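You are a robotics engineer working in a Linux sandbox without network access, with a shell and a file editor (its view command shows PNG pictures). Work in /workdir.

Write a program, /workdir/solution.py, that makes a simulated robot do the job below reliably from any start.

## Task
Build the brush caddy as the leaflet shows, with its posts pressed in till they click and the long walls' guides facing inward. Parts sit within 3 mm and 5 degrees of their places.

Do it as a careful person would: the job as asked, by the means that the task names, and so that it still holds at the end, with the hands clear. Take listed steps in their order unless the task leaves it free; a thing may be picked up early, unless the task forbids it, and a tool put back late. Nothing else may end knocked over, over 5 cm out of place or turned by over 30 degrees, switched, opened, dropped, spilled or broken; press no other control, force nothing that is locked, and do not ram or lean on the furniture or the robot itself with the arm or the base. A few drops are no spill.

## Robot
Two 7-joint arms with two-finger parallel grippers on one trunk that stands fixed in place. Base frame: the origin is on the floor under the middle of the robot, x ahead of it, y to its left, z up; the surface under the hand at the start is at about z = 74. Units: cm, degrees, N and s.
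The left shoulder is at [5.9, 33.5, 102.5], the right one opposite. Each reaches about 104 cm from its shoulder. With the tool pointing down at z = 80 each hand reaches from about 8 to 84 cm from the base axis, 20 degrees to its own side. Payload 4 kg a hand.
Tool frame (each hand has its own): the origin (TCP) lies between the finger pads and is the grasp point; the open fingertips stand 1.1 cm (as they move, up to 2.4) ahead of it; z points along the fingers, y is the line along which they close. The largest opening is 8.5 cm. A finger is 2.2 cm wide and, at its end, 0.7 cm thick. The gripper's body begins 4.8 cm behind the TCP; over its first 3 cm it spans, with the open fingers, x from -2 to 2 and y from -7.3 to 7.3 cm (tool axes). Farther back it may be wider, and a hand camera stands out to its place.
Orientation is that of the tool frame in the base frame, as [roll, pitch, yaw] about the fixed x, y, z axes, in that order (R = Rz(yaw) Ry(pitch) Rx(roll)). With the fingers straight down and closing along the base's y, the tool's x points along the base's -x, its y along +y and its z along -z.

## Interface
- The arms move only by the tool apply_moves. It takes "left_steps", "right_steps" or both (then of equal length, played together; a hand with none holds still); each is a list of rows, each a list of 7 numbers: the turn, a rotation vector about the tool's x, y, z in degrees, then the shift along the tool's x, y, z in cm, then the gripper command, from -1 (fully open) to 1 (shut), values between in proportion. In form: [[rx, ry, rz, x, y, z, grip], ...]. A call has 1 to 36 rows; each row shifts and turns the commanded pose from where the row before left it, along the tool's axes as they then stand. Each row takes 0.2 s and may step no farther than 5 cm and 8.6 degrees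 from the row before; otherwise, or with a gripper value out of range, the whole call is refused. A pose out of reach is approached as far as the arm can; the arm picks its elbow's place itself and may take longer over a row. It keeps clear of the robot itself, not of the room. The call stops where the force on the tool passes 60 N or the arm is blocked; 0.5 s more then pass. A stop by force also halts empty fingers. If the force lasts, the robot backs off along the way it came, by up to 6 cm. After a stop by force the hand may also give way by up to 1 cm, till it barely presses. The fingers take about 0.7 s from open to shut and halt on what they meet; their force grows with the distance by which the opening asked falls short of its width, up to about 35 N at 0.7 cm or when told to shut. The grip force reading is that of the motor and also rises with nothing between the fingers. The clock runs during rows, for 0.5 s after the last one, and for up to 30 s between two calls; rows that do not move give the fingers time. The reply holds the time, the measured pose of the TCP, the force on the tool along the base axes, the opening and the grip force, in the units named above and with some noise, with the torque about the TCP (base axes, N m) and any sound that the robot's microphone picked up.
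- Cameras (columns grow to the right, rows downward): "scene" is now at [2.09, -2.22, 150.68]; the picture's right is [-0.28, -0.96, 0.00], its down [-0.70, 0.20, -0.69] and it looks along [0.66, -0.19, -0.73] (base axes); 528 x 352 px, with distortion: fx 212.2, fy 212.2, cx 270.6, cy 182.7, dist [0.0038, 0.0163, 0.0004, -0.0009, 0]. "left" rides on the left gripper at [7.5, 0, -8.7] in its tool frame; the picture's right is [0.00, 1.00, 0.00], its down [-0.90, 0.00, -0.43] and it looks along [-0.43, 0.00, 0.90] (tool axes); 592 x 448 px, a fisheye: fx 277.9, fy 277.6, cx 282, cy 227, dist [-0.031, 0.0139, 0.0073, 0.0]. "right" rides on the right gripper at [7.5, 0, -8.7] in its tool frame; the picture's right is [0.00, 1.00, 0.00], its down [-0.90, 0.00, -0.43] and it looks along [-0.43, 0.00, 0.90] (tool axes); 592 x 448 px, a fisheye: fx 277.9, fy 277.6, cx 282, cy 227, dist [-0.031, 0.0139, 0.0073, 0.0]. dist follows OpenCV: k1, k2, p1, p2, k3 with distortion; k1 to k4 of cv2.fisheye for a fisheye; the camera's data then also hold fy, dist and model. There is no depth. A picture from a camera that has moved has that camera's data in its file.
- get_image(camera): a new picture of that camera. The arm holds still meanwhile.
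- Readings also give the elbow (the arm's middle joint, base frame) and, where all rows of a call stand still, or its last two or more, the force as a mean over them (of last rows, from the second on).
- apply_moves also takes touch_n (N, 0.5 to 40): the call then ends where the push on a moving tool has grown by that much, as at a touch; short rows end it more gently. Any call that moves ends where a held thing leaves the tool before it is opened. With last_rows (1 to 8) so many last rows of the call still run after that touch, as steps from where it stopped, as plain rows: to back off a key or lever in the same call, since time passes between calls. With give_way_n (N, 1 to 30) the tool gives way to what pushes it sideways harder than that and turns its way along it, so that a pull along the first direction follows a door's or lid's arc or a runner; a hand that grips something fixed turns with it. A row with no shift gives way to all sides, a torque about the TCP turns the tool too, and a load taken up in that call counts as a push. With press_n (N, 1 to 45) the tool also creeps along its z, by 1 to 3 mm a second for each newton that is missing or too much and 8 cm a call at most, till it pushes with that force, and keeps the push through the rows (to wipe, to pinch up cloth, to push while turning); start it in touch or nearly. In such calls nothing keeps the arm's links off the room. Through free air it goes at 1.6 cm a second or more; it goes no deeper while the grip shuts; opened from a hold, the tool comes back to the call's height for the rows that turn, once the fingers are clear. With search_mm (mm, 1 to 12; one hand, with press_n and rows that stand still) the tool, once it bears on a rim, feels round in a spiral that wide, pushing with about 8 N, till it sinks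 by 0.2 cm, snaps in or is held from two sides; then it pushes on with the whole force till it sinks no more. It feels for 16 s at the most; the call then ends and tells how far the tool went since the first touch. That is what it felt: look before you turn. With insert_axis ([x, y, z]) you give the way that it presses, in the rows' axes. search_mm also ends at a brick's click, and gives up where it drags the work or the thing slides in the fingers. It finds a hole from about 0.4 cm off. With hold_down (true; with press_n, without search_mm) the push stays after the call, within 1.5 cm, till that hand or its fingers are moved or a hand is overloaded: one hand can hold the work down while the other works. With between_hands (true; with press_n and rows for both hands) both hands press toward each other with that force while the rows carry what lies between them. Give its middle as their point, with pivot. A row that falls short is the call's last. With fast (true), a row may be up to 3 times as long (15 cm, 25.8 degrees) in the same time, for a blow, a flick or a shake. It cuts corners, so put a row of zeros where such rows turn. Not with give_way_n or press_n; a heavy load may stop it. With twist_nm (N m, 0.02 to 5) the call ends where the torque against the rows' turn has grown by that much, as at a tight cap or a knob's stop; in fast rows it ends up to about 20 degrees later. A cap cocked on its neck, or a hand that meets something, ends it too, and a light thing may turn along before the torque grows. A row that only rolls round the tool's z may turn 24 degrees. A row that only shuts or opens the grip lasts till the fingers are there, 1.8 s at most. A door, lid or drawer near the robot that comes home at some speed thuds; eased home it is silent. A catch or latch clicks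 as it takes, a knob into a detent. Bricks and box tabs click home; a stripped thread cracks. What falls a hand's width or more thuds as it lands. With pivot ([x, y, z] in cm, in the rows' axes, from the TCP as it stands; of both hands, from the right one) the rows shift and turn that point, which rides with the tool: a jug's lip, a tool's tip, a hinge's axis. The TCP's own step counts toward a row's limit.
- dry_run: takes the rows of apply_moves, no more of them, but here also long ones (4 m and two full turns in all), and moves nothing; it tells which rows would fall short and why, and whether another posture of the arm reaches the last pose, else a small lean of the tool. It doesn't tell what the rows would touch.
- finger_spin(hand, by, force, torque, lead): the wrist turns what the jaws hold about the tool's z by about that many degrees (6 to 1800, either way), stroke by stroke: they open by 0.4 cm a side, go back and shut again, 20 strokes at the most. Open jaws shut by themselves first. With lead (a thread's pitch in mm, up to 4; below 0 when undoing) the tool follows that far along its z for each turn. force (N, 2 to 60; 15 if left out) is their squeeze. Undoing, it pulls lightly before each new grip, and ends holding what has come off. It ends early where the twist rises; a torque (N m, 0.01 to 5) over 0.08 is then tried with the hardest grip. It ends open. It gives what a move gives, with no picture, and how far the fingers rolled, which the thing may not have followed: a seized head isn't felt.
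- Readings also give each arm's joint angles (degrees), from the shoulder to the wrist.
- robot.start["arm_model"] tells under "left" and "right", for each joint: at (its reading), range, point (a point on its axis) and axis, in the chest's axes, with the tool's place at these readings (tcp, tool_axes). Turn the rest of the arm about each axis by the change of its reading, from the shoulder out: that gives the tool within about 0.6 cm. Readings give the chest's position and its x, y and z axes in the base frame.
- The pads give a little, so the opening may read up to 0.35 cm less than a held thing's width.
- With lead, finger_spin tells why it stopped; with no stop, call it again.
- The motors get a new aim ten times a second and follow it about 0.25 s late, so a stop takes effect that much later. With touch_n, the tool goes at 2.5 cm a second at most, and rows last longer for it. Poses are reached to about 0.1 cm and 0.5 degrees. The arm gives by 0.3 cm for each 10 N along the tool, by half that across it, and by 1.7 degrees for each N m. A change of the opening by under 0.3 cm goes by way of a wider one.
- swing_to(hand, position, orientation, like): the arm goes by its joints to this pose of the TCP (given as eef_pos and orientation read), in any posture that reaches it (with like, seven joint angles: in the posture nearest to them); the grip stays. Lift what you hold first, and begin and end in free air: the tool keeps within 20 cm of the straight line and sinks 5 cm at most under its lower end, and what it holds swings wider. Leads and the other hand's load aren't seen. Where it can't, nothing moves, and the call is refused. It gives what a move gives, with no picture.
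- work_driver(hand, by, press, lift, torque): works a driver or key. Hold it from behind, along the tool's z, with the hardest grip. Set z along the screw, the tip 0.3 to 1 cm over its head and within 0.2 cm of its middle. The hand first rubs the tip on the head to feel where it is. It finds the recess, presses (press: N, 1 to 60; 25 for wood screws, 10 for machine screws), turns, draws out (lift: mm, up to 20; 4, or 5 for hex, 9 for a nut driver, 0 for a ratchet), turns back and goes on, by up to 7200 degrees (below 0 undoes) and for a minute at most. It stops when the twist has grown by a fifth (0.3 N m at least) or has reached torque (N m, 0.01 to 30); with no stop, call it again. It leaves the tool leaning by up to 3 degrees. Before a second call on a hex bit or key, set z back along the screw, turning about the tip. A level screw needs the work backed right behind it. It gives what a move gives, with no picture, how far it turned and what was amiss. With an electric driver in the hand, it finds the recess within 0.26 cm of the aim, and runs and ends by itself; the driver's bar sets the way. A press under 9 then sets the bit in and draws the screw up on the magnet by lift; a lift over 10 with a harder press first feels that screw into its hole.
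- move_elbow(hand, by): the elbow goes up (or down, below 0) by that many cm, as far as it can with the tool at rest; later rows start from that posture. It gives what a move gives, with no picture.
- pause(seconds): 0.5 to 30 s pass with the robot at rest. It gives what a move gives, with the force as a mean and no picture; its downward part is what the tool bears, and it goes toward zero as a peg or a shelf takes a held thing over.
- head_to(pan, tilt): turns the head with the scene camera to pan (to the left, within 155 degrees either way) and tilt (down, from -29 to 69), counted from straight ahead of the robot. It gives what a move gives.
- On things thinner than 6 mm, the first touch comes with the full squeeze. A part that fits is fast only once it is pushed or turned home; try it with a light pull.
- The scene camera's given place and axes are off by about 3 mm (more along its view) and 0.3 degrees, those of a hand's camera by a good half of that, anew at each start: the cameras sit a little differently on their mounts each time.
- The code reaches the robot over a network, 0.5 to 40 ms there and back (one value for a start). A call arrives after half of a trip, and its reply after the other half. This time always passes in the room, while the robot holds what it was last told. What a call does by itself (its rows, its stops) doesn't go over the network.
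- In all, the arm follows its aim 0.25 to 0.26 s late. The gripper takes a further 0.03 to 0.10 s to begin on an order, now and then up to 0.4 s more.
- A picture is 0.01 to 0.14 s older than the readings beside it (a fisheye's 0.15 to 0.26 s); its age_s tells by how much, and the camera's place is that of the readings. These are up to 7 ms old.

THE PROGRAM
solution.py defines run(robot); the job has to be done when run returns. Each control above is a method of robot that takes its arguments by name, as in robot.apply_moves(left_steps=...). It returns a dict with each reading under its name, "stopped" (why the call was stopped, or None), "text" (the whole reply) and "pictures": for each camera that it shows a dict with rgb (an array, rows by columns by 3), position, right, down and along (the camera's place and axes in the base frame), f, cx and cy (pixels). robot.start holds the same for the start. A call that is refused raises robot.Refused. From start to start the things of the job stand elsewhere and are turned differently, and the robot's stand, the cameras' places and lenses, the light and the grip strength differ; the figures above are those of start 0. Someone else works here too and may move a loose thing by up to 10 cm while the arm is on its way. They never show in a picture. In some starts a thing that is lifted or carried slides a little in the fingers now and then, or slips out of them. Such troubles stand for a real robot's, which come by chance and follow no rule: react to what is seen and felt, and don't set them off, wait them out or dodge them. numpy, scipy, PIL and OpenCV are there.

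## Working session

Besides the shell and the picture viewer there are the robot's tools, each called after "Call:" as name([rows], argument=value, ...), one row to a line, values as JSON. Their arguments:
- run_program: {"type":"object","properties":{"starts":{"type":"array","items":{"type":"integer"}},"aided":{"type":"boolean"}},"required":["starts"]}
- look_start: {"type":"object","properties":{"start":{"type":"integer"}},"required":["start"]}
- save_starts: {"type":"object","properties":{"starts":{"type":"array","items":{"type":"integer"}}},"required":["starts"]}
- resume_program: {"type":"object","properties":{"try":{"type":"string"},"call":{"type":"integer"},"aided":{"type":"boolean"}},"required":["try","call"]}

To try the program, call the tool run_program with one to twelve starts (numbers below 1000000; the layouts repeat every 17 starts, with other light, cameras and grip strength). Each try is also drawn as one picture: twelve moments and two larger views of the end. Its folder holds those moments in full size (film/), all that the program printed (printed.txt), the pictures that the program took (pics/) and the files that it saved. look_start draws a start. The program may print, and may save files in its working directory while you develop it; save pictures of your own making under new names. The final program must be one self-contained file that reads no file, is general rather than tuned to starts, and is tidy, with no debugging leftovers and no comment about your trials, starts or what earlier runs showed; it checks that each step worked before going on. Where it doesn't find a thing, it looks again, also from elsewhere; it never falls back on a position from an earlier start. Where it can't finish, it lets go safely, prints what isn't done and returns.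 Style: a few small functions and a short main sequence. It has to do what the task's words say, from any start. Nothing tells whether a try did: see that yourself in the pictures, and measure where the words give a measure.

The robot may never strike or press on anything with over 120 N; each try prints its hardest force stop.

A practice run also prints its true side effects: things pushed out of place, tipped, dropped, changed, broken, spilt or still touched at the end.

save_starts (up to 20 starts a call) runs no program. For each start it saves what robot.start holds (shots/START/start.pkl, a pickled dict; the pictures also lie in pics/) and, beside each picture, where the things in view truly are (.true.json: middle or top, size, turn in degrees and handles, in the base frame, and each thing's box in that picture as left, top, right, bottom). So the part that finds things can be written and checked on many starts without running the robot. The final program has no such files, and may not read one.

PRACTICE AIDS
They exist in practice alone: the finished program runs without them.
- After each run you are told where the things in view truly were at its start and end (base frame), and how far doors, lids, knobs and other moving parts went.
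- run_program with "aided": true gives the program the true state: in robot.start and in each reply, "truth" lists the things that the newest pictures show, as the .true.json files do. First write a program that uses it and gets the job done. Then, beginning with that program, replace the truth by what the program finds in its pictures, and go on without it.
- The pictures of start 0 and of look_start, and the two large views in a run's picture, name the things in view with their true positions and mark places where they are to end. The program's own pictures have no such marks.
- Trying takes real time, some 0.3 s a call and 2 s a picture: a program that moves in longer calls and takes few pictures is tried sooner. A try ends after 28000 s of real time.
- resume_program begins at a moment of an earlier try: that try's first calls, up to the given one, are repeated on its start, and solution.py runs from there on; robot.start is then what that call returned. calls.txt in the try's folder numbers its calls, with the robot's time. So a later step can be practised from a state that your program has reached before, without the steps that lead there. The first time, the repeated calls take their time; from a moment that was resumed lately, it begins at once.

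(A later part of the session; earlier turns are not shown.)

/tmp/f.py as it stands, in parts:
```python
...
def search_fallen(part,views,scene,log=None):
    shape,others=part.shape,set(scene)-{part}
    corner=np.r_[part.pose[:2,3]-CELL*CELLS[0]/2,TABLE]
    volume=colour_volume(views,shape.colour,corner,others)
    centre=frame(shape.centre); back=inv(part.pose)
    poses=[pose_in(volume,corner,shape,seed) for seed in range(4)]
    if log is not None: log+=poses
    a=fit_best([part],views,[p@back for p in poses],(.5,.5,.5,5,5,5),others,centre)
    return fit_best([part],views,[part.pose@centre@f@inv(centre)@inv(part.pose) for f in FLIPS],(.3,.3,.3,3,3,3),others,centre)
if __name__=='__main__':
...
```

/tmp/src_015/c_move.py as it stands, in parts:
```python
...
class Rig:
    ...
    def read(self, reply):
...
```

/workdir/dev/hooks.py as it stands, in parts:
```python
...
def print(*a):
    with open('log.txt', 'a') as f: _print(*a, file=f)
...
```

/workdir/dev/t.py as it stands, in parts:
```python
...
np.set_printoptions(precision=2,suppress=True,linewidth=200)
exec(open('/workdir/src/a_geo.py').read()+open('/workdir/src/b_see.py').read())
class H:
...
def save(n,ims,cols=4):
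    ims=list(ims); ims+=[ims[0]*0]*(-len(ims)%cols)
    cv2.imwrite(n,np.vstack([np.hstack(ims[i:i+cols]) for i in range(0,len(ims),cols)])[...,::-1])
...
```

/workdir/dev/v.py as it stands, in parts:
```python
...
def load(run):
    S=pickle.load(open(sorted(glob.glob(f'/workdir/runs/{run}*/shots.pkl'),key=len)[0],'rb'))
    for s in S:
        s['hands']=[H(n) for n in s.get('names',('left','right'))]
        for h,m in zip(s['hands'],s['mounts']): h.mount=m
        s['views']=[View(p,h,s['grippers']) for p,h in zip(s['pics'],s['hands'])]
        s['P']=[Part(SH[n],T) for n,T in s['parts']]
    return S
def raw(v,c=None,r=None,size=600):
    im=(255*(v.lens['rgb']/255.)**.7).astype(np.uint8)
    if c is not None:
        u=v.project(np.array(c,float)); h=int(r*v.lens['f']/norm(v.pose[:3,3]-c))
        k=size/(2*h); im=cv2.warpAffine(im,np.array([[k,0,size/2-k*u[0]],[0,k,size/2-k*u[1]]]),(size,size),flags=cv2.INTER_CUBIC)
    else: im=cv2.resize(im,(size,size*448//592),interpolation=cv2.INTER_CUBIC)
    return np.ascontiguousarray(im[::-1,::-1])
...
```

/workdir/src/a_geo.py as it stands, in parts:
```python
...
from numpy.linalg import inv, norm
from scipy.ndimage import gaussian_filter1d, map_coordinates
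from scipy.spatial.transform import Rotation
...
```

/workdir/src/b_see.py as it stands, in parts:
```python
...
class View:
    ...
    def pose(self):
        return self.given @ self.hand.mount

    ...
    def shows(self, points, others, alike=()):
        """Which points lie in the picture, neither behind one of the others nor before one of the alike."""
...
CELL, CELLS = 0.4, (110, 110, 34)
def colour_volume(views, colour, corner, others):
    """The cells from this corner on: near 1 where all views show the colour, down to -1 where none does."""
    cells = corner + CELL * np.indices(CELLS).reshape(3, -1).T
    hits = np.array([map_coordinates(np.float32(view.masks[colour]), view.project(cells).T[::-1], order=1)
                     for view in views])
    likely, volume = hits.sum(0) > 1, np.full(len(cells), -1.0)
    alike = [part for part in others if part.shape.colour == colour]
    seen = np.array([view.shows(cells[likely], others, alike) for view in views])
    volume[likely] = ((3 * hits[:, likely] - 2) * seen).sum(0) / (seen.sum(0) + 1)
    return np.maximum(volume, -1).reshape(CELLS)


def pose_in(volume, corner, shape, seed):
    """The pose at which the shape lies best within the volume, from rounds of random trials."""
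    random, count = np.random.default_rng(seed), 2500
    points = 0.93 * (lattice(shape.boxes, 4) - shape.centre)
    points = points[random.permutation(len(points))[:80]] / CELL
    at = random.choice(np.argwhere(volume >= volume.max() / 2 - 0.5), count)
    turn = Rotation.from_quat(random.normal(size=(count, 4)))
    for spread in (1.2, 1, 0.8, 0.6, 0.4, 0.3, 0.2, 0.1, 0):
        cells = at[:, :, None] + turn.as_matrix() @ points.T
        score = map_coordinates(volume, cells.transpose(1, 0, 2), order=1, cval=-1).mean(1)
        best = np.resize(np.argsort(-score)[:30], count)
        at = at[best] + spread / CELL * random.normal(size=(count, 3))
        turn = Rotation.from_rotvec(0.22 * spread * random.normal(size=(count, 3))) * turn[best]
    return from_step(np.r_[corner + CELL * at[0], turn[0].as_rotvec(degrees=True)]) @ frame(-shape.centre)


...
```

View /tmp/o.png

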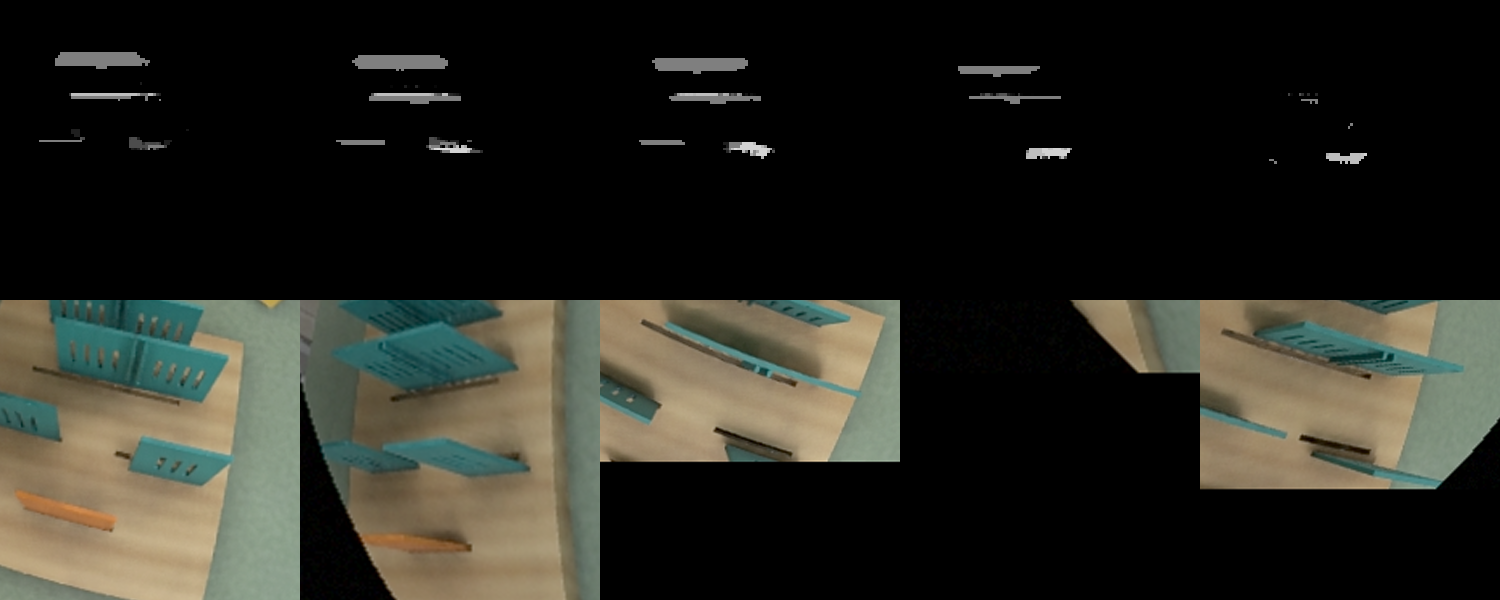

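```bash
cd /workdir && python3 - <<'E'
s=open('src/b_see.py').read()
s=s.replace('''    """The cells from this corner on: near 1 where all views show the colour, down to -1 where none does."""''','''    """For the cells from this corner on: 0 where the views agree on the colour, else the distance to there."""''')
s=s.replace('''    likely, volume = hits.sum(0) > 1, np.full(len(cells), -1.0)
''','''    filled = hits.sum(0) > 1
''')
s=s.replace('''    seen = np.array([view.shows(cells[likely], others, alike) for view in views])
    volume[likely] = ((3 * hits[:, likely] - 2) * seen).sum(0) / (seen.sum(0) + 1)
    return np.maximum(volume, -1).reshape(CELLS)
''','''    seen = np.array([view.shows(cells[filled], others, alike) for view in views])
    filled[filled] = ((hits[:, filled] - 0.6) * seen).sum(0) > 0.45
    return np.minimum(distance_transform_edt(~filled.reshape(CELLS), CELL), 3)
''')
s=s.replace("np.argwhere(volume >= volume.max() / 2 - 0.5)","np.argwhere(volume == volume.min())")
s=s.replace('''        score = map_coordinates(volume, cells.transpose(1, 0, 2), order=1, cval=-1).mean(1)
        best = np.resize(np.argsort(-score)[:30], count)''','''        best = np.resize(map_coordinates(volume, cells.transpose(1, 0, 2), order=1, cval=3).mean(1).argsort()[:30], count)''')
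open('src/b_see.py','w').write(s)
s=open('src/a_geo.py').read()
s=s.replace("import gaussian_filter1d,","import distance_transform_edt, gaussian_filter1d,")
open('src/a_geo.py','w').write(s)
E
sed -i 's/(.5,.5,.5,5,5,5)/(.8,.8,.8,6,6,6)/; s/(.3,.3,.3,3,3,3)/(.5,.5,.5,4,4,4)/' /tmp/f.py; python3 /tmp/f.py
```

```text
017_start1 21
post 0.7 [ 58.9  -29.68  77.48] err [-0.   -0.08 -0.22] tilt 77 76 cem [15.22 14.92 14.9   2.79] 4.7
long wall 0.91 [54.4  19.67 80.04] err [ 0.   -0.03 -0.06] tilt 0 0 cem [1.04 0.84 0.67 0.87] 3.8
end wall 0.92 [46.93 14.85 80.07] err [ 0.03 -0.05 -0.03] tilt 180 0 cem [0.4  0.41 0.38 0.39] 3.4
divider 0.61 [41.42 21.18 77.95] err [ 0.12 -0.92 -1.05] tilt 6 11 cem [4.64 4.63 4.65 2.85] 2.0
017_start7 21
post 0.77 [ 55.28 -25.16  77.48] err [ 0.08  0.04 -0.12] tilt 79 79 cem [0.56 0.49 0.93 0.36] 4.5
long wall 0.93 [53.15 16.16 76.23] err [0.05 0.06 0.03] tilt 89 90 cem [3.22 2.72 2.82 1.31] 4.1
end wall 0.39 [51.94  9.49 79.47] err [-0.16 -1.01  2.97] tilt 142 90 cem [2.56 2.5  2.54 2.57] 4.0
divider 0.63 [41.01 17.37 77.75] err [ 0.21 -0.33 -1.85] tilt 93 0 cem [2.31 2.37 2.37 2.36] 1.9
017_start10 21
post 0.38 [ 81.86 -42.04  76.62] err [ 9.46  1.46 -3.58] tilt 123 0 cem [9.67 9.71 9.47 9.52] 5.6
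long wall 0.93 [59.84 23.88 78.54] err [-0.06 -0.12 -0.06] tilt 46 46 cem [0.25 1.1  1.18 0.53] 4.1
long wall 0.45 [59.88 21.15 78.64] err [ 0.28 -2.95  0.04] tilt 44 47 cem [3.2  1.84 1.35 3.21] 4.1
divider 0.91 [52.33 21.22 79.62] err [-0.07  0.02  0.02] tilt 0 0 cem [0.18 0.19 0.23 0.18] 2.3
```

```bash
cd /workdir && cat > /tmp/g.py <<'E'
__name__='x'; exec(open('/tmp/f.py').read())
ims=[]
def mk(v,col,c,r):
    a=raw(v,c,r,250); o=v.lens['rgb']; v.lens['rgb']=np.uint8(255*v.masks[col])[...,None].repeat(3,2); b=raw(v,c,r,250); v.lens['rgb']=o; return [a,b]
for r,k,col,c in (('017_start1',17,'orange',(41,22,79)),('017_start7',17,'orange',(41,17,79)),('017_start10',5,'dark',(73,-30,79))):
    S=load(r); views=[v for s in S[k:k+3] for v in s['views']]
    views=sorted(views,key=lambda v:-v.shows(np.array([c],float),[])[0]/norm(v.pose[:3,3]-c))
    print([int(v.shows(np.array([c],float),[])[0]) for v in views])
    for v in views[:3]: ims+=mk(v,col,c,12)
save('/tmp/o.png',ims,6)
E
python3 /tmp/g.py
```

```text
Traceback (most recent call last):
  File "/tmp/g.py", line 7, in <module>
    views=sorted(views,key=lambda v:-v.shows(np.array([c],float),[])[0]/norm(v.pose[:3,3]-c))
  File "/tmp/g.py", line 7, in <lambda>
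    views=sorted(views,key=lambda v:-v.shows(np.array([c],float),[])[0]/norm(v.pose[:3,3]-c))
                                    ^^^^^^^^^^^^^^^^^^^^^^^^^^^^^^^^^^^
TypeError: The numpy boolean negative, the `-` operator, is not supported, use the `~` operator or the logical_not function instead.
```

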